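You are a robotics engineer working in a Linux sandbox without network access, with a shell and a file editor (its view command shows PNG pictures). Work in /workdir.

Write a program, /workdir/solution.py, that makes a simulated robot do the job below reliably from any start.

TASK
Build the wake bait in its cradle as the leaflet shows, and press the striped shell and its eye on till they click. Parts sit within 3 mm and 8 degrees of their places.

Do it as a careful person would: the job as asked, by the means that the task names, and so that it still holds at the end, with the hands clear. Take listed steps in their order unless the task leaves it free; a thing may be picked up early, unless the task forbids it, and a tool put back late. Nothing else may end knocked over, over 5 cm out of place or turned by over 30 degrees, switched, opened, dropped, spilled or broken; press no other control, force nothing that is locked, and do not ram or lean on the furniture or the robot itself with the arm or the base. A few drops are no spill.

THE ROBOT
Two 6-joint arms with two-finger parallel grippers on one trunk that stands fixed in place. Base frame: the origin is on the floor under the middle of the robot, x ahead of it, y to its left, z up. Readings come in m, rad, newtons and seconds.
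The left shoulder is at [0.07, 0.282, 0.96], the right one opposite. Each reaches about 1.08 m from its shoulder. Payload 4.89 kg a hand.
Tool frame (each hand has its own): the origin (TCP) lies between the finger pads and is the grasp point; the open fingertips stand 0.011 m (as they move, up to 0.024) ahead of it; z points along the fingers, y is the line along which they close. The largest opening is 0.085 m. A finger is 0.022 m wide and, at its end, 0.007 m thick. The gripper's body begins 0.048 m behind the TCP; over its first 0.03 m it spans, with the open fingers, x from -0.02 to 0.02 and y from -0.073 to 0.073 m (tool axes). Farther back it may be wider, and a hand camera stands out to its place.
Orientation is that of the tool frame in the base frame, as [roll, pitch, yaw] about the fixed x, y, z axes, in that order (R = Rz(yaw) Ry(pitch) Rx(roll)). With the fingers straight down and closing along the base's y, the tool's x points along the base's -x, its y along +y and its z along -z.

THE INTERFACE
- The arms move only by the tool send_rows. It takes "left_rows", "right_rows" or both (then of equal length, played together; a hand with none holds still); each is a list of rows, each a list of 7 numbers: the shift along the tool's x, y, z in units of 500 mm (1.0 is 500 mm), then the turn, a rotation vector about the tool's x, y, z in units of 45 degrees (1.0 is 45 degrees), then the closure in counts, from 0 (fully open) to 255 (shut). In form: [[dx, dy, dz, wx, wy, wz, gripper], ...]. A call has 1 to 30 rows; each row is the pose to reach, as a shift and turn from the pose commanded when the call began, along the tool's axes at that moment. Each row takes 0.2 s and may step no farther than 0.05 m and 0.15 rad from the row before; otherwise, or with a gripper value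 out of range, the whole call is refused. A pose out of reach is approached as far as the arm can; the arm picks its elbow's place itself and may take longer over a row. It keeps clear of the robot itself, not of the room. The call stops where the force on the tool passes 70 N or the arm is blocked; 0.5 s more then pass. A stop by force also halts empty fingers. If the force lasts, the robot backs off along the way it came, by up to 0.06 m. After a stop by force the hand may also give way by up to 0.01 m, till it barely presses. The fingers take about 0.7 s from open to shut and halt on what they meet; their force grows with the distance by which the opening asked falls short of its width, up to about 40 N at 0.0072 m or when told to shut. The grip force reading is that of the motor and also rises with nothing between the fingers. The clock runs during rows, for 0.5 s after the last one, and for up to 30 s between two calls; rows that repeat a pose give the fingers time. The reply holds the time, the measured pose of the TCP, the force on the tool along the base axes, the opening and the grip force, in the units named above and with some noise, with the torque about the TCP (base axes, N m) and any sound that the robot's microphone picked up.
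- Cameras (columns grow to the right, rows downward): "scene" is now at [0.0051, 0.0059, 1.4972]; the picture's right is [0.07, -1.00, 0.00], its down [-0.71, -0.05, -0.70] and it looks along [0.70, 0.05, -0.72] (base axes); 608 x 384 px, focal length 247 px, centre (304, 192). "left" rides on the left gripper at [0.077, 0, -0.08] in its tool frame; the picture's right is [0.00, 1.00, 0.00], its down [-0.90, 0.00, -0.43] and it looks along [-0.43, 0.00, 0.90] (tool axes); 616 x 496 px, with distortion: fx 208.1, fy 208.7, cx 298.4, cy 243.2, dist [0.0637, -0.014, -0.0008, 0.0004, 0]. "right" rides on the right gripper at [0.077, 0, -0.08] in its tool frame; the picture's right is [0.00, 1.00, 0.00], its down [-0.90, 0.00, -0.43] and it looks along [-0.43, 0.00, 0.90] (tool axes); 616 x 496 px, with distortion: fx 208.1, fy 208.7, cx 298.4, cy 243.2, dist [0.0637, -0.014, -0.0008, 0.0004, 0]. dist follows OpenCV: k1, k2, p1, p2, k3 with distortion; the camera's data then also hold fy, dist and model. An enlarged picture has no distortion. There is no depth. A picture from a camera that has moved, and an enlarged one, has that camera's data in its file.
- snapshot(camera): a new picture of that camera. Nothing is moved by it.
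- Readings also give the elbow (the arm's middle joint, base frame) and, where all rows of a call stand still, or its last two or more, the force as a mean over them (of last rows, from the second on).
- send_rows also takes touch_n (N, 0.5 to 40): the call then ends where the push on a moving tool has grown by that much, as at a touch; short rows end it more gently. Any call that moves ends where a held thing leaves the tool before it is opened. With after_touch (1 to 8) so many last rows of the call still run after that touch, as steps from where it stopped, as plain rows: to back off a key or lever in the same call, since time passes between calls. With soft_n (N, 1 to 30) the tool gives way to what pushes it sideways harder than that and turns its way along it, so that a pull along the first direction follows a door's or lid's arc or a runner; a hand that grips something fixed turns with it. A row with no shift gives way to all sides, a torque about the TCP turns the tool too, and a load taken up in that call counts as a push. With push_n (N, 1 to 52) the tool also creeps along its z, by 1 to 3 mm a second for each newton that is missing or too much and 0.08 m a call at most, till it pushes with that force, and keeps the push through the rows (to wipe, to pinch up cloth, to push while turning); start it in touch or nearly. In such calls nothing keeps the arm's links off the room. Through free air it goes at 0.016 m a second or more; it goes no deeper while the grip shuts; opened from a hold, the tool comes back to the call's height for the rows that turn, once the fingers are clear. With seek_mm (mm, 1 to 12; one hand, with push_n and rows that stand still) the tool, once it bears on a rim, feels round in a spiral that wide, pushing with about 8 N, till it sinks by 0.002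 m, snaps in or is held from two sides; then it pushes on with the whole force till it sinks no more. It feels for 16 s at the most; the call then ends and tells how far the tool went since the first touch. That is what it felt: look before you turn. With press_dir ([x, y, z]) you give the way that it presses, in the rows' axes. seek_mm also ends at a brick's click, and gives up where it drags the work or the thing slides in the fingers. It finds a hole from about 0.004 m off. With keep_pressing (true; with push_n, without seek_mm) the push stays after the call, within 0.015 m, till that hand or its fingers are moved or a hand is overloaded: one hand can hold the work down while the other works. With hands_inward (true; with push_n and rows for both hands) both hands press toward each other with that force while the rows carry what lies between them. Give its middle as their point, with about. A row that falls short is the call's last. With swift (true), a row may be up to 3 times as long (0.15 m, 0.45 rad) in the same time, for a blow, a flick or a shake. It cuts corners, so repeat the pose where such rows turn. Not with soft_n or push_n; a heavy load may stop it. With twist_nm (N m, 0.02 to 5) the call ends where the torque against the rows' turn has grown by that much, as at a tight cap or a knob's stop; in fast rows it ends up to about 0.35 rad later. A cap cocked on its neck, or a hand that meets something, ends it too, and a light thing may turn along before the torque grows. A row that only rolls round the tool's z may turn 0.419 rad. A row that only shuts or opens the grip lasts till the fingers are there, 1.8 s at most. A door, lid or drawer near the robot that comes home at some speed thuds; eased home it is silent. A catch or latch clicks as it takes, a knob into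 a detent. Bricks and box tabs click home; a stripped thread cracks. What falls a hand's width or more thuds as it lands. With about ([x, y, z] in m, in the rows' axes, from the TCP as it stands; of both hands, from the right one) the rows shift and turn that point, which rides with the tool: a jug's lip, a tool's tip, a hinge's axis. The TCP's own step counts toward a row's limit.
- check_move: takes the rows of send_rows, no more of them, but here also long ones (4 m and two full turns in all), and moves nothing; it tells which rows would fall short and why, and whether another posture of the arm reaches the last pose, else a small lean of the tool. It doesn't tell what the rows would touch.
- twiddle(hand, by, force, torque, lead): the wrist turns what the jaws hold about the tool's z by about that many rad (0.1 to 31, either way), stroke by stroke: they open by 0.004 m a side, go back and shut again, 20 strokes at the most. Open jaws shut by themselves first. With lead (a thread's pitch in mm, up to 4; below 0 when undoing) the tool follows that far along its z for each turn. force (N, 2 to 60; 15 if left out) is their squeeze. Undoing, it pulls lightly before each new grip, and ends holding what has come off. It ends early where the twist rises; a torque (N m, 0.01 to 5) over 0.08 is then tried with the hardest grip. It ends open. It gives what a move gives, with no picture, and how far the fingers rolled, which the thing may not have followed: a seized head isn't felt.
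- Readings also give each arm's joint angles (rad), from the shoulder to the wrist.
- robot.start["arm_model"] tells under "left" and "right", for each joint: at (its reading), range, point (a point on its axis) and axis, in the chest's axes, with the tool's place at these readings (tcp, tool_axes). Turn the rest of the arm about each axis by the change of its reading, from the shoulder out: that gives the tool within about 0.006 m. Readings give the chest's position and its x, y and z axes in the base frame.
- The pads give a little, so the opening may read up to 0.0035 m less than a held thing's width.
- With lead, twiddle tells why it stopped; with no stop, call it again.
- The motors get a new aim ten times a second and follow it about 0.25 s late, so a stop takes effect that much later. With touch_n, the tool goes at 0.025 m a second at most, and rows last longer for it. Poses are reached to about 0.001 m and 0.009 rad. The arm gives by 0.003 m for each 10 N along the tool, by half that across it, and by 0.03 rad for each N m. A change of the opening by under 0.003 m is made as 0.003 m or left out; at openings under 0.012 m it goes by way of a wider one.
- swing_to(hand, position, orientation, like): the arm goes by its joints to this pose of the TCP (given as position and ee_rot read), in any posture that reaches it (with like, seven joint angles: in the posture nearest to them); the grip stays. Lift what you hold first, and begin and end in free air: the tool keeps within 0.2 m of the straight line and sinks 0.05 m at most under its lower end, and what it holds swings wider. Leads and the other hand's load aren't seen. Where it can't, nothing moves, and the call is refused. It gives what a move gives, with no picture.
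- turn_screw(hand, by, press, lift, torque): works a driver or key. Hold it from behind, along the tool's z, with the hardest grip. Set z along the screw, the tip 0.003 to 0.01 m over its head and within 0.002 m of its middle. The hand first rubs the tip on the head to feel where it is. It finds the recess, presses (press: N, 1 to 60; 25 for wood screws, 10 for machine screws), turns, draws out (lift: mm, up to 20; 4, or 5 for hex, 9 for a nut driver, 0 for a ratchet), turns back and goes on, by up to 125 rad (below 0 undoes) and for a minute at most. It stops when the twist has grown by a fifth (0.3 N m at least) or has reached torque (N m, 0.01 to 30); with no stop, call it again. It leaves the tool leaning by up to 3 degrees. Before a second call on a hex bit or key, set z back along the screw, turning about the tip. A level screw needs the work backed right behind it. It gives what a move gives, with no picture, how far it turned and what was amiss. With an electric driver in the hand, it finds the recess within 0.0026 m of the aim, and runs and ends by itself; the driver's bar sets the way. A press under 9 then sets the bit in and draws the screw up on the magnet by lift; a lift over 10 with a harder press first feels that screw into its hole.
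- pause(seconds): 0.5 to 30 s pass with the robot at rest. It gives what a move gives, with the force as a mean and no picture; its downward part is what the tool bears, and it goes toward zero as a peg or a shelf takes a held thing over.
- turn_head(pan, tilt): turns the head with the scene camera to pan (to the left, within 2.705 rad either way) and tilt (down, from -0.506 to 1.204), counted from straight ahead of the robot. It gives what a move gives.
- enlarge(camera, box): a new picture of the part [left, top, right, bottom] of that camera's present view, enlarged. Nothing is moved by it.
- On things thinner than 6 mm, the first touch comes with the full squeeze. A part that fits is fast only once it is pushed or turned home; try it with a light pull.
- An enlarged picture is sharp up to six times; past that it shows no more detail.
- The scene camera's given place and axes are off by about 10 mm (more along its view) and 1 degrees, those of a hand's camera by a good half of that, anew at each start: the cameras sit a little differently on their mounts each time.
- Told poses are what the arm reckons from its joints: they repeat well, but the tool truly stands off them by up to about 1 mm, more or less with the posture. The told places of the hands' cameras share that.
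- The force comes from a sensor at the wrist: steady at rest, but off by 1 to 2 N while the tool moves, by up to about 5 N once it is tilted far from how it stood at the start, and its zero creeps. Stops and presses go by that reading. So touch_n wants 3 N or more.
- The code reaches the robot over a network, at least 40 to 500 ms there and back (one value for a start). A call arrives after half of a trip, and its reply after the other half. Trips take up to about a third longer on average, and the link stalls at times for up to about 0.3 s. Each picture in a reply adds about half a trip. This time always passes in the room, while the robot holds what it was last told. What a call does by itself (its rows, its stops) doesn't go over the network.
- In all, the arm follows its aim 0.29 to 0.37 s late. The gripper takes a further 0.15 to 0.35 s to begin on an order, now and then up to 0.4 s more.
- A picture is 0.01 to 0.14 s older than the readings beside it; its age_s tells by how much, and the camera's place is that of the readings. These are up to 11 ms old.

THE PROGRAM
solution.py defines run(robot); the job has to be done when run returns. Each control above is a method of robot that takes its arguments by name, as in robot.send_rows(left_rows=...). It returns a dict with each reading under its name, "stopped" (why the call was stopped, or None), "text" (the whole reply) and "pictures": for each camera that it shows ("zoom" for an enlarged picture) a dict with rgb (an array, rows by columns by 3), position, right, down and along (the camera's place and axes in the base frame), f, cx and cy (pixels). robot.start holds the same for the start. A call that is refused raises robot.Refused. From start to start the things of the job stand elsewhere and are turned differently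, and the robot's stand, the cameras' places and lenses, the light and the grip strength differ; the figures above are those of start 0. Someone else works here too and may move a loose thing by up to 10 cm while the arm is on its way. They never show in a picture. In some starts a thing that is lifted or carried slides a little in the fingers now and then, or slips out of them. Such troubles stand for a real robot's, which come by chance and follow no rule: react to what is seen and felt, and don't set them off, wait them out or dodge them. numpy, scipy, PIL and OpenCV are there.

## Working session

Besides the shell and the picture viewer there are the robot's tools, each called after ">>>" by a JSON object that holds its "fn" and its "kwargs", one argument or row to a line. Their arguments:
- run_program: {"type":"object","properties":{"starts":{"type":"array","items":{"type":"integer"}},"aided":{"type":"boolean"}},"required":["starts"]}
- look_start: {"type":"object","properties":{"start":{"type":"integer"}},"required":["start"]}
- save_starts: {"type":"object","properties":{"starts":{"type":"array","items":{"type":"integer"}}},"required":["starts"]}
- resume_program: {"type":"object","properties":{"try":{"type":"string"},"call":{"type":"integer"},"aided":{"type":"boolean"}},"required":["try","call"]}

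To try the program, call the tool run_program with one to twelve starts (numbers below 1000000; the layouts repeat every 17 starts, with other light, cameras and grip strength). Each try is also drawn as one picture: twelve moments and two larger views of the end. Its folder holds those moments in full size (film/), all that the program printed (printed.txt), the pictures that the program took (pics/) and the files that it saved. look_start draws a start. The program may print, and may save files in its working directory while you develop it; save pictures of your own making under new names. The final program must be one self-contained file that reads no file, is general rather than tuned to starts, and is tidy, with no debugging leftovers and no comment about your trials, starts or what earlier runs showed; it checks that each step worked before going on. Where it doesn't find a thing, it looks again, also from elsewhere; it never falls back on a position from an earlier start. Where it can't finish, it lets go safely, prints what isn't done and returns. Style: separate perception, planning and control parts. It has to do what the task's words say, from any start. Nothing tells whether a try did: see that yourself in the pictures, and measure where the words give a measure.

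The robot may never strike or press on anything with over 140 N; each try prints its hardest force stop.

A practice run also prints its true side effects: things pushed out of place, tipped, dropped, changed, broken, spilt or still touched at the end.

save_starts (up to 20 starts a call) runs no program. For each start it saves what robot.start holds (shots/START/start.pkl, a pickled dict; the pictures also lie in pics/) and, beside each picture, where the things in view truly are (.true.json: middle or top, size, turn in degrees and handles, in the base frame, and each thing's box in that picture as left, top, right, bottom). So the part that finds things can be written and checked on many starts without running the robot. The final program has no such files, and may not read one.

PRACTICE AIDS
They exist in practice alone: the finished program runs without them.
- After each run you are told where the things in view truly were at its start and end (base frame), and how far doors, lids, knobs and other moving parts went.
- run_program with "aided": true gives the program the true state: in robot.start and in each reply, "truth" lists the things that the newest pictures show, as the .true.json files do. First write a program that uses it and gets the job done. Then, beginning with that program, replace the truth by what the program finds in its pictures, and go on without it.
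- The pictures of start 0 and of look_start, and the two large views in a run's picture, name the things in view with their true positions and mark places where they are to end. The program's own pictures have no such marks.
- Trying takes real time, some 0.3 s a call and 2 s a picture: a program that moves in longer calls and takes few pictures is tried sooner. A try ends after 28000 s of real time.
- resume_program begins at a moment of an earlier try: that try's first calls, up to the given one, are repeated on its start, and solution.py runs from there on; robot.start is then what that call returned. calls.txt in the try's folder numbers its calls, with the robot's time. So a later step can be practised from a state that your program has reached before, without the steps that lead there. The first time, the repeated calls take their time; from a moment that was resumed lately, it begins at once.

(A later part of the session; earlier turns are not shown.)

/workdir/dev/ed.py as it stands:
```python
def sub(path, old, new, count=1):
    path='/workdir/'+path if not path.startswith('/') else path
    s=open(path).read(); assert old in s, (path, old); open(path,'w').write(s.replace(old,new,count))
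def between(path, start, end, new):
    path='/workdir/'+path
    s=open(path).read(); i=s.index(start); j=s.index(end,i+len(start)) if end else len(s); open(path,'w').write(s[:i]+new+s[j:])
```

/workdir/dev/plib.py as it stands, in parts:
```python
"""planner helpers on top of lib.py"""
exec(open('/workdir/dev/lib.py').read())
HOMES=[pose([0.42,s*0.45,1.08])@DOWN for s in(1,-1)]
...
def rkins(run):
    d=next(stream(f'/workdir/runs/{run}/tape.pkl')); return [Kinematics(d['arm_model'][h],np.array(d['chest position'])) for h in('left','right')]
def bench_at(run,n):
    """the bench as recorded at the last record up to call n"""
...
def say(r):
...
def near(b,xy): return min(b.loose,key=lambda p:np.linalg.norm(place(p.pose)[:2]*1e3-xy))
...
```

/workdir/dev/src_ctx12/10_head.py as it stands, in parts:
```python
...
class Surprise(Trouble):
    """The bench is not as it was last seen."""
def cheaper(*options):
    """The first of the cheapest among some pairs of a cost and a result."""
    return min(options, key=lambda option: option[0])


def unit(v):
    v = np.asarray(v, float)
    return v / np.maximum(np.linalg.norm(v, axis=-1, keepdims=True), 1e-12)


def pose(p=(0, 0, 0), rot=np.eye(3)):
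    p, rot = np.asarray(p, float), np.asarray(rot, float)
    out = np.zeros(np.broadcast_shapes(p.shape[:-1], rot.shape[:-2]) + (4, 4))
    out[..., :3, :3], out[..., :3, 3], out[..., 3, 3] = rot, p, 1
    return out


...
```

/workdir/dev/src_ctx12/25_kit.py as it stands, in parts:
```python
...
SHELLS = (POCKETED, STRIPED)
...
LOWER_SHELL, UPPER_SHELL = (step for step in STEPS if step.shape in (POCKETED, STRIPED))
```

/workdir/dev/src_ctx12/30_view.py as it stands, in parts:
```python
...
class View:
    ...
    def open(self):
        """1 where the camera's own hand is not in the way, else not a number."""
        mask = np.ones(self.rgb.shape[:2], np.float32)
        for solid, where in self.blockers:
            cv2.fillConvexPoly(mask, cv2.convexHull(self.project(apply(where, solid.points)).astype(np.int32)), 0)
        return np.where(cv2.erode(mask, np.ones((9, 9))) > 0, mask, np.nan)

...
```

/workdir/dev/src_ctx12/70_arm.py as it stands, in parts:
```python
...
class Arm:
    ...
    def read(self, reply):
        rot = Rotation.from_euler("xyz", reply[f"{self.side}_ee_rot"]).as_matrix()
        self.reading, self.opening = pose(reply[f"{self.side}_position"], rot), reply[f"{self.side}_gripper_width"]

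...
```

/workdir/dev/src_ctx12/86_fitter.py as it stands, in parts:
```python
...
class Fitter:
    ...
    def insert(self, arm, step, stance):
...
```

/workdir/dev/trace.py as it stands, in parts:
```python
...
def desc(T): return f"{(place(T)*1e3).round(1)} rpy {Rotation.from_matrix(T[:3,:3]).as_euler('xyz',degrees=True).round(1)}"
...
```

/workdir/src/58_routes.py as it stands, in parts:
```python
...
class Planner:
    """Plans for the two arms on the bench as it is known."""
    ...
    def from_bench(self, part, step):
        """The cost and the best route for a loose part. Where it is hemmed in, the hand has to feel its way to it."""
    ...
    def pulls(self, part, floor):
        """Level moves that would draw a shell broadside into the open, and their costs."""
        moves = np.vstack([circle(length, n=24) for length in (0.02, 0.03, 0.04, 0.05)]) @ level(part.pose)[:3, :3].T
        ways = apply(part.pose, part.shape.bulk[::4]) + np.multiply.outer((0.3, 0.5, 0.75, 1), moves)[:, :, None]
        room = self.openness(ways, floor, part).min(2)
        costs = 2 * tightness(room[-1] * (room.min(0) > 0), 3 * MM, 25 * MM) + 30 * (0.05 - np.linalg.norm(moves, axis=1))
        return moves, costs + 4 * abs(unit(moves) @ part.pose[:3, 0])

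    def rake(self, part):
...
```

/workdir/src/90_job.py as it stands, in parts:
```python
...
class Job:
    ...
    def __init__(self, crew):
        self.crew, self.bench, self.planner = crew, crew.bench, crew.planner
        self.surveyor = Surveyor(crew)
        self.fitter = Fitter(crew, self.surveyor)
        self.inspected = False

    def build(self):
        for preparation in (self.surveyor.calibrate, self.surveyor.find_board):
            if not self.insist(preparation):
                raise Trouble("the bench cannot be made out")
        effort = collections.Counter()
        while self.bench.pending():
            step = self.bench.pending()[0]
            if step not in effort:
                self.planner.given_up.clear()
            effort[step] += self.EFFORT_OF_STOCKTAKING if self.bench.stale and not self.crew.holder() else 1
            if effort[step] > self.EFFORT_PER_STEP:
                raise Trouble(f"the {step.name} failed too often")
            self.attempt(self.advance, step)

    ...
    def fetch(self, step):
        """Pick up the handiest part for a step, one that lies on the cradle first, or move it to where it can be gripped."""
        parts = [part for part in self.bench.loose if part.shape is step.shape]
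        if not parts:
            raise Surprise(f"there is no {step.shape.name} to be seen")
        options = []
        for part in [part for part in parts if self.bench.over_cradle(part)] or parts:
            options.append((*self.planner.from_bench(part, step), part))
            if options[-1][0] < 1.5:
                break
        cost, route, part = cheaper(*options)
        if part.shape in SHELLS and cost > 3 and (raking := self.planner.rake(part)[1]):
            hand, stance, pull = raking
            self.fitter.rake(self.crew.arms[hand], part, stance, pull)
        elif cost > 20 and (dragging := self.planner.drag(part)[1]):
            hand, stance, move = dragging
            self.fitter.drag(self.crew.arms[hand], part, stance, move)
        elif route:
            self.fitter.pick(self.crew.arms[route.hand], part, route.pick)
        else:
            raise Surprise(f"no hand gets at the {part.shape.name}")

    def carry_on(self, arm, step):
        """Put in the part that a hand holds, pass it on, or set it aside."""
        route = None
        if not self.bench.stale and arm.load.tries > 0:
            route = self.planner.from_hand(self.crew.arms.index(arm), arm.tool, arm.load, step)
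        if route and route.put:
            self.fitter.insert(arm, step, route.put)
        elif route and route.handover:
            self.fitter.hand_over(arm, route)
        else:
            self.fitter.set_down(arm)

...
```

```bash
cd /workdir; sed -n '/BUILT diving lip/,$p' runs/033_start25/trace.txt | cut -c1-190 | head -90
```

```text
[ 554   160] BUILT diving lip
[ 554   160] inspect
[ 561   161]    fit sits pocketed shell 0.88 moved [ 0.4 -0.2  1.6] rpy [2.1 0.  0. ] 
[ 561   162]    fit sits hanger 0.76 moved [-0.3 -0.2 -1.7] rpy [1.2 0.2 0.9] TRUE e1.4 t2
[ 561   162]    fit sits hanger 0.85 moved [-0.3  0.1 -1.3] rpy [ 1.2 -1.8  0.5] TRUE e0.8 t2
[ 561   162]    fit sits hanger 0.81 moved [-0.2 -0.3 -1.1] rpy [ 0.8 -1.8  1.1] TRUE e1.3 t2
[ 561   162]    fit sits hanger 0.79 moved [-0.3  0.  -1.2] rpy [-0.8 -0.6 -0.6] TRUE e1.3 t2
[ 561   162]    fit sits slug 0.79 moved [-0.2  0.2 -1. ] rpy [-1.5 -1.1 -0.1] TRUE e1.3 t2
[ 561   162]    fit sits slug 0.85 moved [ 0.2  0.4 -0.9] rpy [-0.5  0.2 -0. ] TRUE e1.5 t178
[ 561   163]    fit sits slug 0.81 moved [-0.2  0.2 -0.9] rpy [-0.2 -0.1 -0.2] TRUE e1.0 t178
[ 561   163]    fit sits ball 0.68 moved [-0.1  0.1 -1.5] rpy [-0.  0. -0.] TRUE e1.4 t4
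[ 561   163]    fit sits ball 0.91 moved [ 0.  -0.2 -1.4] rpy [-0.  -0.  -0.1] TRUE e1.7 t14
[ 561   163]    fit sits ball 0.78 moved [-0.2 -0.  -1.8] rpy [-0.  0. -0.] TRUE e1.3 t19
[ 561   163]    fit sits lip 0.89 moved [-0.1  0.7 -0.5] rpy [-3.7  0.2 -0.2] TRUE e1.8 t1
[ 561   163]    plan from_bench striped shell@[882.  50. 750.] (inf None)
[ 561   163]    plan rake striped shell@[882.  50. 750.] (7.38 (1 (lean 40/0 yaw -108 w70 o70) [ -8. -24.   0.]))
[ 561   163] rake right striped shell@[882.  50. 750.] (lean 40/0 yaw -108 w70 o70) [ -8. -24.   0.]
[ 562   164]    jaws 70.0 -> 70.1
[ 566   164]    fit approach striped shell 0.98 moved [ 0.28 -0.18  0.04] 
[ 571   164] find_again striped shell@[874.  27. 750.]
[ 578   164]    fit confirm striped shell 0.23 moved [-0.1  0.1 -0.4] rpy [1.3 0.5 0.2] 
[ 578   165]    large striped shell 0.81 [881.9  46.6 749.4] rpy [ -0.8  -0.1 -94.3]
[ 578   165]    plan from_bench striped shell@[882.  47. 749.] (inf None)
[ 578   166]    plan rake striped shell@[882.  47. 749.] (7.03 (0 (lean 25/0 yaw 115 w70 o70) [-11.  22.   0.]))
[ 578   166] rake left striped shell@[882.  47. 749.] (lean 25/0 yaw 115 w70 o70) [-11.  22.   0.]
[ 579   166]    jaws 70.0 -> 70.4
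[ 582   166]    fit approach striped shell 0.98 moved [0.23 0.28 0.04] 
[ 587   166] find_again striped shell@[872.  69. 749.]
[ 594   167]    fit confirm striped shell 0.19 moved [-0.1  0.5 -0.3] rpy [-0.9 -0.1  0. ] 
[ 594   167]    large striped shell 0.87 [882.6  61.3 748.2] rpy [  -2.1   -0.2 -101.3]
[ 594   167]    plan from_bench striped shell@[883.  61. 748.] (inf None)
[ 594   167]    plan rake striped shell@[883.  61. 748.] (9.85 (1 (lean 40/0 yaw -101 w70 o70) [ -5. -24.   0.]))
[ 594   167] rake right striped shell@[883.  61. 748.] (lean 40/0 yaw -101 w70 o70) [ -5. -24.   0.]
[ 595   168]    jaws 70.0 -> 70.1
[ 599   168]    fit approach striped shell 0.99 moved [-0.14 -0.69  0.07] 
[ 604   168] find_again striped shell@[878.  37. 748.]
[ 611   169]    fit confirm striped shell 0.24 moved [-0.5  0.7 -0.2] rpy [-2.1  0.1  1. ] 
[ 611   169]    large striped shell 0.84 [882.3  60.9 749. ] rpy [  -0.4   -0.1 -101.3]
[ 611   170]    plan from_bench striped shell@[882.  61. 749.] (8.03 route[L pick(lean 0/0 yaw 78 w53 o59)])
[ 611   170]    plan rake striped shell@[882.  61. 749.] (11.29 (1 (lean 40/0 yaw -101 w70 o70) [ -5. -24.   0.]))
[ 611   170] rake right striped shell@[882.  61. 749.] (lean 40/0 yaw -101 w70 o70) [ -5. -24.   0.]
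[ 612   170]    jaws 70.0 -> 70.1
[ 614   170]    fit approach striped shell 0.99 moved [ 0.33 -0.39  0.05] 
[ 619   170] find_again striped shell@[878.  37. 749.]
[ 626   171]    fit confirm striped shell 0.29 moved [-0.1  1.2 -1.4] rpy [-0.7  2.8  2.4] 
[ 626   171]    large striped shell 0.83 [882.4  60.8 749.2] rpy [  -0.4   -0.2 -101.3]
[ 626   172]    plan from_bench striped shell@[882.  61. 749.] (6.57 route[L pick(lean 0/3 yaw 78 w53 o59) put(lean 0/0 yaw 89 w53 o57)])
[ 626   172]    plan rake striped shell@[882.  61. 749.] (12.79 (1 (lean 40/0 yaw -101 w70 o70) [ -5. -24.   0.]))
[ 626   172] rake right striped shell@[882.  61. 749.] (lean 40/0 yaw -101 w70 o70) [ -5. -24.   0.]
[ 627   172]    jaws 70.0 -> 70.1
[ 629   172]    fit approach striped shell 0.98 moved [ 0.31 -0.17  0.03] 
[ 634   172] find_again striped shell@[878.  37. 749.]
[ 641   173]    fit confirm striped shell 0.31 moved [-0.2  1.  -1.4] rpy [-1.6  3.   2.4] 
[ 641   173]    large striped shell 0.84 [882.5  60.8 749.1] rpy [  -0.3   -0.1 -101.3]
[ 641   174]    plan from_bench striped shell@[883.  61. 749.] (6.55 route[L pick(lean 0/3 yaw 78 w53 o59) put(lean 0/0 yaw 89 w53 o57)])
[ 641   174]    plan rake striped shell@[883.  61. 749.] (14.31 (1 (lean 40/0 yaw -101 w70 o70) [ -5. -24.   0.]))
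[ 641   174] rake right striped shell@[883.  61. 749.] (lean 40/0 yaw -101 w70 o70) [ -5. -24.   0.]
[ 642   174]    jaws 70.0 -> 70.1
[ 644   174]    fit approach striped shell 0.98 moved [ 0.29 -0.44  0.04] 
[ 649   175] find_again striped shell@[878.  37. 749.]
[ 656   175]    fit confirm striped shell 0.24 moved [ 0.2  0.9 -0.2] rpy [-1.3  1.2  1.9] 
[ 656   176]    large striped shell 0.82 [882.4  60.7 749.3] rpy [  -0.4   -0.1 -101.2]
[ 656   176]    plan from_bench striped shell@[882.  61. 749.] (6.47 route[L pick(lean 0/3 yaw 78 w53 o59) put(lean 0/0 yaw 89 w53 o57)])
[ 656   177]    plan rake striped shell@[882.  61. 749.] (15.79 (1 (lean 40/0 yaw -101 w70 o70) [ -5. -24.   0.]))
[ 656   177] rake right striped shell@[882.  61. 749.] (lean 40/0 yaw -101 w70 o70) [ -5. -24.   0.]
[ 657   177]    jaws 70.0 -> 70.1
[ 659   177]    fit approach striped shell 0.96 moved [ 0.27 -0.25  0.01] 
[ 664   177] find_again striped shell@[878.  37. 749.]
[ 671   177]    fit confirm striped shell 0.29 moved [-0.1  1.3 -1.2] rpy [-1.8  2.6  2.3] 
[ 671   178]    large striped shell 0.84 [882.4  60.8 748.9] rpy [  -0.2   -0.2 -101.3]
[ 671   179]    plan from_bench striped shell@[882.  61. 749.] (7.99 route[L pick(lean 0/0 yaw 78 w53 o59)])
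[ 671   179]    plan rake striped shell@[882.  61. 749.] (17.30 (1 (lean 40/0 yaw -101 w70 o70) [ -5. -24.   0.]))
[ 671   179] rake right striped shell@[882.  61. 749.] (lean 40/0 yaw -101 w70 o70) [ -5. -24.   0.]
[ 672   179]    jaws 70.0 -> 70.1
[ 674   179]    fit approach striped shell 0.97 moved [ 0.26 -0.24  0.01] 
[ 679   179] find_again striped shell@[878.  37. 749.]
[ 686   180]    fit confirm striped shell 0.25 moved [ 0.   0.8 -1.2] rpy [-0.7  2.3  1.9] 
[ 686   180]    large striped shell 0.82 [882.4  60.5 749.2] rpy [  -0.3   -0.1 -101.2]
[ 686   181]    plan from_bench striped shell@[882.  61. 749.] (6.46 route[L pick(lean 0/3 yaw 78 w53 o59) put(lean 0/0 yaw 89 w53 o57)])
[ 686   181]    plan rake striped shell@[882.  61. 749.] (18.79 (1 (lean 39/0 yaw -101 w70 o70) [ -5. -24.   0.]))
[ 686   181] rake right striped shell@[882.  61. 749.] (lean 39/0 yaw -101 w70 o70) [ -5. -24.   0.]
[ 687   181]    jaws 70.0 -> 70.1
[ 689   181]    fit approach striped shell 0.98 moved [0.3  0.05 0.01] 
[ 694   181] find_again striped shell@[878.  37. 749.]
[ 701   182]    fit confirm striped shell 0.30 moved [ 0.3  1.2 -0.4] rpy [-0.2  1.9  2.7] 
[ 701   183]    large striped shell 0.84 [882.4  60.6 749.2] rpy [  -0.2   -0.1 -101.2]
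[ 701   184]    plan from_bench striped shell@[882.  61. 749.] (7.81 route[L pick(lean 0/0 yaw 78 w53 o59)])
[ 701   184]    plan rake striped shell@[882.  61. 749.] (20.29 (1 (lean 40/0 yaw -101 w70 o70) [ -5. -24.   0.]))
[ 701   184] rake right striped shell@[882.  61. 749.] (lean 40/0 yaw -101 w70 o70) [ -5. -24.   0.]
[ 702   184]    jaws 70.0 -> 70.1
```

```bash
cd /workdir; tail -8 runs/033_start37/calls.txt; ls -la --time-style=full-iso runs/033_start*/trace.txt runs/033_start*/film.png runs/033_start37/pics/* | awk '{print $7,$9}' | sort | awk 'NR%12==0 || /trace|film/' | head -50; grep -n "striped" runs/033_start25/trace.txt | head -24 | cut -c1-200
```

```text
261 604.2 s send_rows
262 604.5 s enlarge
263 606.0 s send_rows
264 612.2 s send_rows
265 614.2 s send_rows
266 616.4 s send_rows
267 618.6 s send_rows
268 618.9 s enlarge
00:00:00.000000000 runs/033_start17/film.png
00:00:00.000000000 runs/033_start19/film.png
00:00:00.000000000 runs/033_start21/film.png
00:00:00.000000000 runs/033_start24/film.png
00:00:00.000000000 runs/033_start25/film.png
00:00:00.000000000 runs/033_start26/film.png
00:00:00.000000000 runs/033_start27/film.png
00:00:00.000000000 runs/033_start37/film.png
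00:00:00.000000000 runs/033_start37/pics/000_right.png
00:00:00.000000000 runs/033_start37/pics/015_zoom.png
00:00:00.000000000 runs/033_start37/pics/036_zoom.png
00:00:00.000000000 runs/033_start37/pics/054_zoom.png
00:00:00.000000000 runs/033_start37/pics/069_zoom.png
00:00:00.000000000 runs/033_start37/pics/085_zoom.png
00:00:00.000000000 runs/033_start37/pics/099_zoom.png
00:00:00.000000000 runs/033_start37/pics/114_zoom.png
00:00:00.000000000 runs/033_start37/pics/129_zoom.png
00:00:00.000000000 runs/033_start37/pics/142_zoom.png
00:00:00.000000000 runs/033_start37/pics/157_zoom.png
00:00:00.000000000 runs/033_start37/pics/171_zoom.png
00:00:00.000000000 runs/033_start37/pics/188_zoom.png
00:00:00.000000000 runs/033_start37/pics/218_zoom.png
00:00:00.000000000 runs/033_start37/pics/250_zoom.png
00:00:00.000000000 runs/033_start37/pics/278_zoom.png
00:00:00.000000000 runs/033_start37/pics/310_zoom.png
17:35:13.984019619 runs/033_start37/trace.txt
17:46:38.225530494 runs/033_start27/trace.txt
17:47:22.706815409 runs/033_start19/trace.txt
17:50:16.071251799 runs/033_start17/trace.txt
17:52:00.012906214 runs/033_start24/trace.txt
17:53:46.737628169 runs/033_start26/trace.txt
17:54:01.699088531 runs/033_start21/trace.txt
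18:12:25.095454941 runs/033_start25/trace.txt
23:[  71    11]    large striped shell 0.77 [940.   15.1 749.2] rpy [ -0.1  -0.  -92. ]
115:[ 285    89]    large striped shell 0.79 [881.5  50.3 749.5] rpy [ -0.5  -0.1 -93.3]
299:[ 561   163]    plan from_bench striped shell@[882.  50. 750.] (inf None)
300:[ 561   163]    plan rake striped shell@[882.  50. 750.] (7.38 (1 (lean 40/0 yaw -108 w70 o70) [ -8. -24.   0.]))
301:[ 561   163] rake right striped shell@[882.  50. 750.] (lean 40/0 yaw -108 w70 o70) [ -8. -24.   0.]
303:[ 566   164]    fit approach striped shell 0.98 moved [ 0.28 -0.18  0.04] 
304:[ 571   164] find_again striped shell@[874.  27. 750.]
305:[ 578   164]    fit confirm striped shell 0.23 moved [-0.1  0.1 -0.4] rpy [1.3 0.5 0.2] 
306:[ 578   165]    large striped shell 0.81 [881.9  46.6 749.4] rpy [ -0.8  -0.1 -94.3]
307:[ 578   165]    plan from_bench striped shell@[882.  47. 749.] (inf None)
308:[ 578   166]    plan rake striped shell@[882.  47. 749.] (7.03 (0 (lean 25/0 yaw 115 w70 o70) [-11.  22.   0.]))
309:[ 578   166] rake left striped shell@[882.  47. 749.] (lean 25/0 yaw 115 w70 o70) [-11.  22.   0.]
311:[ 582   166]    fit approach striped shell 0.98 moved [0.23 0.28 0.04] 
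312:[ 587   166] find_again striped shell@[872.  69. 749.]
313:[ 594   167]    fit confirm striped shell 0.19 moved [-0.1  0.5 -0.3] rpy [-0.9 -0.1  0. ] 
314:[ 594   167]    large striped shell 0.87 [882.6  61.3 748.2] rpy [  -2.1   -0.2 -101.3]
315:[ 594   167]    plan from_bench striped shell@[883.  61. 748.] (inf None)
316:[ 594   167]    plan rake striped shell@[883.  61. 748.] (9.85 (1 (lean 40/0 yaw -101 w70 o70) [ -5. -24.   0.]))
317:[ 594   167] rake right striped shell@[883.  61. 748.] (lean 40/0 yaw -101 w70 o70) [ -5. -24.   0.]
319:[ 599   168]    fit approach striped shell 0.99 moved [-0.14 -0.69  0.07] 
320:[ 604   168] find_again striped shell@[878.  37. 748.]
321:[ 611   169]    fit confirm striped shell 0.24 moved [-0.5  0.7 -0.2] rpy [-2.1  0.1  1. ] 
322:[ 611   169]    large striped shell 0.84 [882.3  60.9 749. ] rpy [  -0.4   -0.1 -101.3]
323:[ 611   170]    plan from_bench striped shell@[882.  61. 749.] (8.03 route[L pick(lean 0/0 yaw 78 w53 o59)])
```

View /workdir/runs/033_start25/film.png

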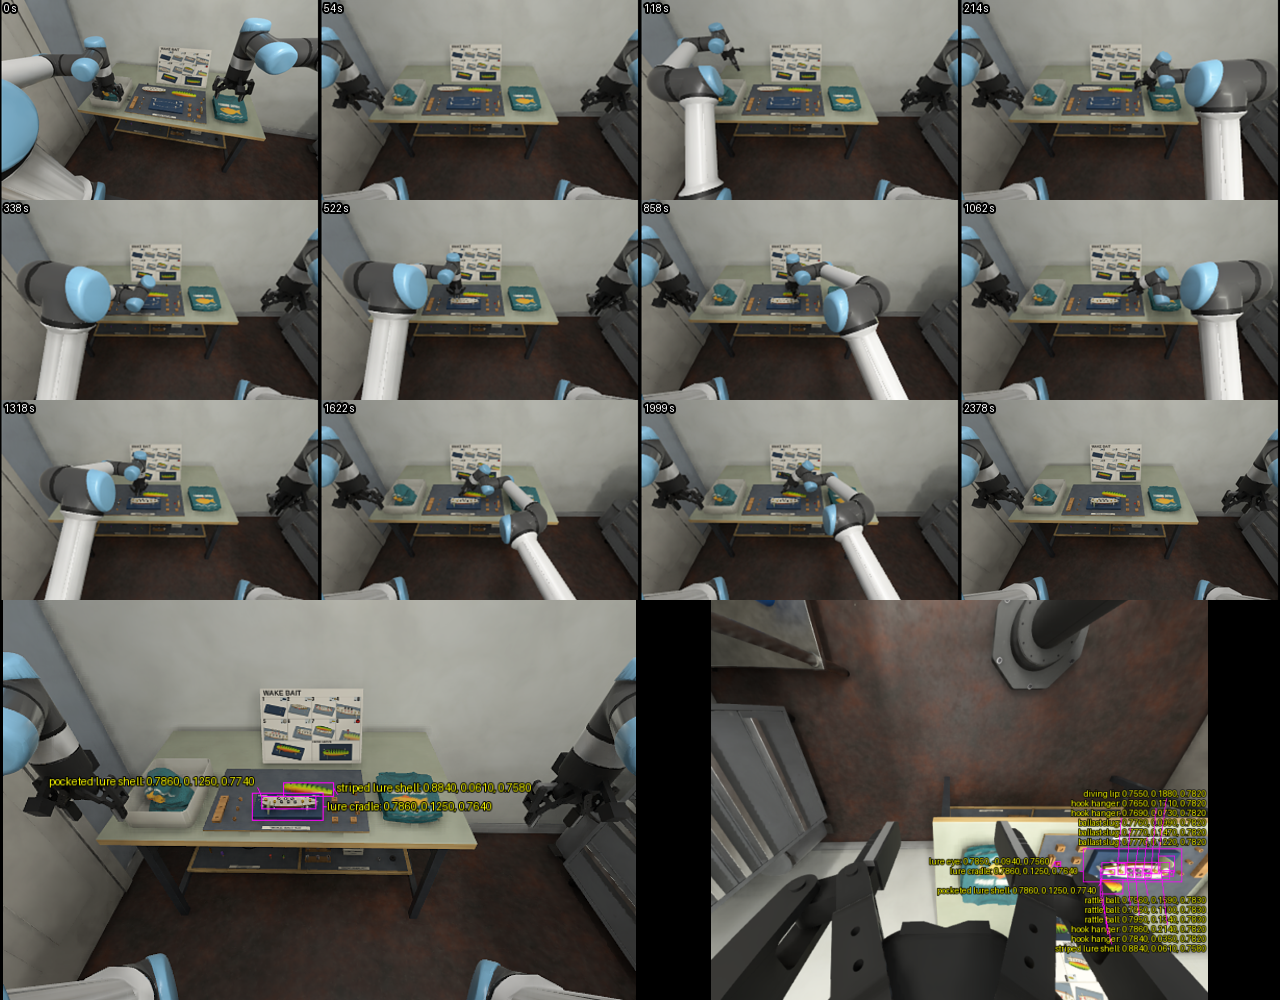

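```bash
cd /workdir; cat > /tmp/e.py <<'E'
import sys; sys.path.insert(0,'/workdir/dev')
from ed import *
between('src/90_job.py','''        cost, route, part = cheaper(*options)''','''    def carry_on''','''        cost, route, part = cheaper(*options)
        cost, action, how = self.handling(part, (cost, self.fitter.pick, route and (route.hand, route.pick)))
        if not np.isfinite(cost):
            raise Surprise(f"no hand gets at the {part.shape.name}")
        self.shoves += action != self.fitter.pick
        action(self.crew.arms[how[0]], part, *how[1:])

    def handling(self, part, best):
        """The cost, action and arguments of picking a part up, or of shoving it first; that gets dearer each time."""
        ways = [(self.planner.drag, self.fitter.drag, 12)]
        if part.shape in SHELLS:
            ways = [(self.planner.rake, self.fitter.rake, 2), (self.planner.drag, self.fitter.drag, 4)]
        for plan, action, handicap in ways:
            if best[0] > handicap + self.shoves + 1:
                cost, how = plan(part)
                best = cheaper(best, (cost + handicap + self.shoves, action, how))
        return best

''')
sub('src/90_job.py','''        self.inspected = False

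    def build''','''        self.inspected = False
        self.shoves = 0     # in the present step

    def build''')
sub('src/90_job.py','''                self.planner.given_up.clear()
''','''                self.planner.given_up, self.shoves = [], 0
''')
sub('src/58_routes.py','''        return moves, costs + 4 * abs(unit(moves) @ part.pose[:3, 0])
''','''        lengthwise = abs(unit(moves) @ part.pose[:3, 0])
        return moves, np.where(lengthwise < 0.6, costs + 4 * lengthwise, np.inf)
''')
E
python3 /tmp/e.py; cat dev/replay.py dev/build.py; cat src/15_solid.py; cat > /tmp/a.py <<'E'
exec(open('/workdir/dev/plib.py').read())
for run,n,xy in (('033_start25',561,[882,50]),('033_start25',611,[882,61]),('032_start33',384,[1033,-142]),('032_start33',416,[968,-132]),('033_start21',538,[942,-98])):
    b=bench_at(run,n); P=Planner(rkins(run),HOMES,b); part=near(b,xy); print(run,desc(part.pose))
    t=time.time(); c,r=P.from_bench(part,UPPER_SHELL); print('  pick',c,say(r),time.time()-t)
    for f in (P.rake,P.drag):
        t=time.time(); c,h=f(part); print('  ',f.__name__,c,h and (h[0],desc(h[1].tool),h[2]*1e3),time.time()-t)
E
python3 /tmp/a.py
```

```text
"""python3 -i dev/replay.py RUN [UPTO]: replays a tape offline through solution.py"""
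import sys,os
os.makedirs('/tmp/replay',exist_ok=True); os.chdir('/tmp/replay')
import glob
exec(''.join(open(f).read() for f in sorted(glob.glob('/workdir/src/*.py'))+['/workdir/dev/trace.py']))
sys.path.insert(0,'/workdir/dev')
from show import montage,bright
def overlay(view,items,sc=1,step=1e-3,blockers=()):
    im=cv2.resize(bright(view.rgb),None,fx=sc,fy=sc,interpolation=cv2.INTER_CUBIC)
    for shape,at in items:
        m=marks(shape,at,view,step,blockers)
        for u,k in zip(view.project(apply(at,m.points)),m.kind): cv2.circle(im,tuple(((u+.5)*sc*16-8).astype(int)),12,[(0,255,255),(255,0,255),(0,255,0)][k],-1,cv2.LINE_AA,4)
    return im
def replay(name,upto=10**9):
    Job.finish=lambda s:None
    try: run(None,f'/workdir/runs/{name}/tape.pkl',upto)
    except EndOfTape as e: print('END OF TAPE',e)
if __name__=='__main__' and len(sys.argv)>1 and not globals().get('NOAUTO'): replay(sys.argv[1],int(sys.argv[2]) if len(sys.argv)>2 else 10**9)
import sys,glob
src=''.join(open(f).read() for f in sorted(glob.glob('/workdir/src/*.py')))
extra=''.join('\n\n'+open(f).read() for f in sys.argv[1:])
open('/workdir/solution.py','w').write(src.rstrip('\n')+'\n'+extra)
class Solid:
    """A convex body, given by its corner points."""

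    def __init__(self, points):
        hull = ConvexHull(points)
        self.points = points[hull.vertices]
        self.planes = np.unique(hull.equations.round(6), axis=0)
        self.middle = self.points.mean(0)

    def silhouette(self, viewpoint):
        """The corner points on its outline, anticlockwise as seen from the viewpoint."""
        back = unit(viewpoint - self.middle)
        u = unit(np.cross(back, np.eye(3)[np.argmin(abs(back))]))
        rays = viewpoint - self.points
        flat = np.c_[rays @ u, rays @ np.cross(back, u)] / (rays @ back)[:, None]
        return self.points[cv2.convexHull(flat.astype(np.float32) * 1000, returnPoints=False)[:, 0]]

    def hides(self, points, viewpoint, margin=0.0):
        """Which points have this body, grown by the margin, between them and the viewpoint."""
        normals = self.planes[:, :3]
        start = points @ normals.T + self.planes[:, 3] - margin
        rate = (viewpoint - points) @ normals.T
        crossing = -start / np.where(abs(rate) < 1e-12, 1e-12, rate)
        enter = np.where(rate < 0, crossing, 0).max(1).clip(0)
        leave = np.where(rate >= 0, crossing, 1).min(1)
        return enter < leave

    def roof(self, at, grid):
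        """The cells under this body at a pose, and the height of its top over each."""
        rows, columns = np.nonzero(grid.footprint(apply(at, self.points)))
        planes = self.planes @ inv(at)
        planes = planes[planes[:, 2] > 0.05]
        flat = grid.corner + grid.cell * np.c_[columns, rows]
        return (rows, columns), (-(flat @ planes[:, :2].T + planes[:, 3]) / planes[:, 2]).min(1)


def box(xs, ys, zs):
    """A block from its bounds in millimetres."""
    return Solid(corners(xs, ys, zs) * MM)


class Grid:
    """Square cells over the bench. An image on it has x along its columns and y along its rows."""

    def __init__(self, centre, half, cell):
        self.corner, self.cell = np.asarray(centre[:2]) - half, cell
        self.size = tuple(int(n) + 1 for n in np.broadcast_to(2 * np.asarray(half) / cell, 2).round())

    def cells(self, points):
        return (points[..., :2] - self.corner) / self.cell

    def index(self, points):
        cells = self.cells(points).round().astype(int).clip(0, np.array(self.size) - 1)
        return cells[..., 1], cells[..., 0]

    def point(self, column, row, height):
        return np.r_[self.corner + self.cell * np.array([column, row]), height]

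    def around(self, mask):
        """The part of the grid that holds some cells; the whole grid if there are none."""
        column, row, *size = cv2.boundingRect(mask.astype(np.uint8))
        half = (np.array(size) - 1) * self.cell / 2
        return Grid(self.point(column, row, 0)[:2] + half, half, self.cell) if min(size) > 1 else self

    def disc(self, radius):
        n = np.arange(-int(radius / self.cell + 0.01), int(radius / self.cell + 0.01) + 1)
        return (np.hypot(n, n[:, None]) <= radius / self.cell + 0.3).astype(np.uint8)

    def footprint(self, points, margin=0.0):
        """The cells under the convex hull of some points."""
        mask = np.zeros(self.size[::-1], np.uint8)
        hull = cv2.convexHull(self.cells(points).astype(np.float32))
        cv2.fillConvexPoly(mask, (hull * 16).round().astype(np.int32), 1, shift=4)
        return cv2.dilate(mask, self.disc(margin)) > 0


033_start25 [881.5  50.3 749.5] rpy [ -0.5  -0.1 -93.3]
  pick inf NONE 0.811431884765625
   rake inf None 0.18312597274780273
   drag 0.5776029656698409 (0, '[881.5  50.3 790.1] rpy [-180.     0.    86.7]', array([16.94, 29.48,  0.  ])) 2.089722156524658
033_start25 [784.  -94.1 755.5] rpy [  0.  -0. 148.]
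  pick 13.640845606819143 L w14 lean 0/0 yaw -92 o25 u0 v2 LIFT 1.1382710933685303
   rake inf None 0.15735173225402832
   drag 0.3336608986476666 (0, '[784.  -94.1 785.9] rpy [180.   0.  88.]', array([-0.03, 14.  ,  0.  ])) 3.065850019454956
032_start33 [1033.3 -142.4  748.9] rpy [ 0.1 -0.3 82.7]
  pick inf NONE 1.065401315689087
   rake 1.7202182450753318 (1, '[1067.4 -146.7  772. ] rpy [180.  -40.   -7.3]', array([-53.7 ,   6.86,   0.  ])) 0.23901128768920898
   drag inf None 2.137970209121704
032_start33 [ 854.5 -183.6  755.9] rpy [-0.  -0.  -3.2]
  pick 13.617216117216136 R w14 lean 0/0 yaw -138 o25 u0 v2 LIFT 1.0136301517486572
   rake inf None 0.30223536491394043
   drag 0.321846153846167 (1, '[ 854.5 -183.6  786.3] rpy [180.    0.  176.8]', array([12.12, -7.  ,  0.  ])) 2.0251975059509277
033_start21 [ 873.1 -138.   755.3] rpy [ -0.  -0. -36.]
  pick 13.617216117216142 R w14 lean 0/0 yaw 99 o25 u0 v2 LIFT 1.0004374980926514
   rake 2.024829551458035 (1, '[ 890.2 -124.1  768.1] rpy [180.   0.  39.]', array([-51.26, -41.57,   0.  ])) 0.21738386154174805
   drag 0.32184615384615384 (1, '[ 873.1 -138.   785.7] rpy [180.   0. 144.]', array([ 3.59, 13.53,  0.  ])) 2.3309080600738525
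```

```bash
cd /workdir; sed -n 22,48p runs/033_start21/trace.txt | cut -c1-130; cat dev/record.py
```

```text
[  71    10]    large pocketed shell 0.99 [941.4 205.  767.1] rpy [ -0.4   0.  -88. ]
[  71    11]    large striped shell 0.97 [958.2 -94.9 748.2] rpy [  0.   -0.1 106. ]
[  71    36]    hints e0.52 h0.46 h0.45 h0.45 h0.44 b0.39 b0.38 l0.38 b0.37 s0.31 s0.28 s0.22 b0.22 s0.22 s0.18 s0.18 s0.17 s0.17 
[  78    38]    close [ 873. -139.  757.] eye 0.59/1.00=0.584 [ 873.1 -138.   755.1] rpy [-0.2 -0.3 -5. ] TRUE e1.3 t0
[  84    41]    close [877.  56. 758.] hanger 0.56/0.91=0.505 [876.7  57.  757.8] rpy [ -0.   -0.1 103.5] TRUE e0.7 t0
[  90    43]    close [ 714. -129.  757.] hanger 0.55/0.93=0.514 [ 713.8 -127.8  758.3] rpy [ 0.  -0.1  2.2] TRUE e0.8 t0
[  96    45]    close [822. -70. 758.] hanger 0.48/0.91=0.438 [822.5 -68.7 758.8] rpy [  0.6 -15.1 -49.1] TRUE e0.6 t15
[ 102    47]    close [ 724. -178.  758.] hanger 0.51/0.93=0.477 [ 723.7 -176.8  758.8] rpy [ -0.2 -10.6 137.6] TRUE e1.2 t10
[ 110    48]    close [821. 255. 768.] ball 0.58/0.87=0.500 [821.  255.3 766.2] rpy [ 4.9 -2.6 -1.3] TRUE e0.9 t0
[ 116    50]    close [770. 255. 766.] ball 0.56/0.84=0.472 [771.2 255.3 766.4] rpy [-2.5  0.   1.1] TRUE e0.7 t0
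[ 122    54]    close [ 781. -169.  770.] lip 0.43/0.74=0.315 [ 780.  -170.1  768. ] rpy [ -0.2  -0.4 -89.9] TRUE e0.1 t0
[ 128    56]    close [721. 255. 767.] ball 0.58/0.93=0.544 [721.  254.9 766.5] rpy [ 0.1 -0.3 -3. ] TRUE e0.6 t0
[ 134    58]    close [755. 347. 758.] slug 0.50/0.86=0.428 [754.9 347.2 758.4] rpy [ 0.1 -0.2  1.4] TRUE e0.5 t0
[ 140    59]    close [692. 295. 757.] slug 0.45/0.85=0.385 [692.1 295.3 758.1] rpy [-0.1 -0.2 -9.4] TRUE e0.3 t0
[ 146    60]    close [690. 116. 754.] slug nothing
[ 152    61]    close [ 740. -128.  756.] slug nothing
[ 152    77]    hints s0.25 s0.24 s0.22 s0.19 s0.18 s0.17 s0.16 s0.15 s0.15 s0.15 s0.15 s0.14 s0.23 b0.21 s0.13 s0.12 s0.12 s0.11 
[ 158    78]    close [690.  72. 755.] slug nothing
[ 164    79]    close [825. 257. 754.] ball 0.56/0.90=0.508 [821.1 255.2 766.5] rpy [ 0.7 -0.5 -1.3] TRUE e0.5 t0
[ 170    80]    close [689.  35. 754.] slug nothing
[ 176    82]    close [728. 258. 752.] ball 0.58/0.88=0.507 [721.  255.2 766.3] rpy [ 4.3 -1.6 -4.3] TRUE e0.7 t0
[ 183    83]    close [837. -89. 758.] slug 0.34/0.45=0.151 [835.8 -87.3 757.3] rpy [ 2.   9.2 -0.4] false
[ 189    84]    close [831. -21. 769.] slug nothing
[ 246    92]    large cradle 0.89 [785.1  75.7 762.8] rpy [-0.8  0.1 90. ]
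[ 246    93]    large pocketed shell 0.99 [941.7 205.  767. ] rpy [ -1.1   0.  -88. ]
[ 246    94]    large striped shell 0.95 [958.3 -94.6 748.2] rpy [ -0.2   0.1 106. ]
[ 246   117]    hints e0.54 h0.42 h0.41 b0.40 h0.40 b0.38 s0.33 b0.33 s0.31 h0.30 l0.26 s0.17 s0.15 s0.13 s0.21 s0.11 b0.10 s0.10 
# records perception inputs for offline work
def _pv(v): return dict(n=v.n,camera=v.camera,colour=v.lens.board_colour.copy(),tool=v.blockers[0][1],opening=v.opening)
def _pb(b,full=False): return dict(cradle=b.cradle,lure=b.lure,board=b.board,fixed=(b.fixed*1e3).astype(np.float16) if 0 else (b.fixed.astype(np.float32) if full else None),built=[s.name for s in b.built],clicked=[s.name for s in b.clicked],loose=[(p.shape.name,p.pose,p.support) for p in b.loose])
_SN={id(v):k for k,v in list(globals().items()) if isinstance(v,Shape)}
def _rec(what,views,**k):
    with open(globals().get('LOGPATH','log.pkl'),'ab') as f: pickle.dump(dict(what=what,n=G.tape.n,views=[_pv(v) for v in views],**k),f)
_look=Arm.look
def _look2(self,*a):
    v=_look(self,*a); v.n=G.tape.n; v.opening=self.opening; return v
Arm.look=_look2
_mb=Surveyor.map_bench
def _mb2(self,views):
    b=_pb(self.bench); r=_mb(self,views); _rec('sweep',views,bench=b,after=_pb(self.bench,True)); return r
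Surveyor.map_bench=_mb2
_id=Surveyor.identify
def _id2(self,kind,views,spot):
    _rec('close',views,bench=_pb(self.bench),kind=_SN[id(kind[0])],spot=spot); return _id(self,kind,views,spot)
Surveyor.identify=_id2
def _hook(who,shape,at,views,r,a,k):
    if who!='close': _rec(who,views,shape=_SN[id(shape)],at=at,pose=r.pose,support=r.support,bench=_pb(G.job.bench))
G.hook=_hook
```

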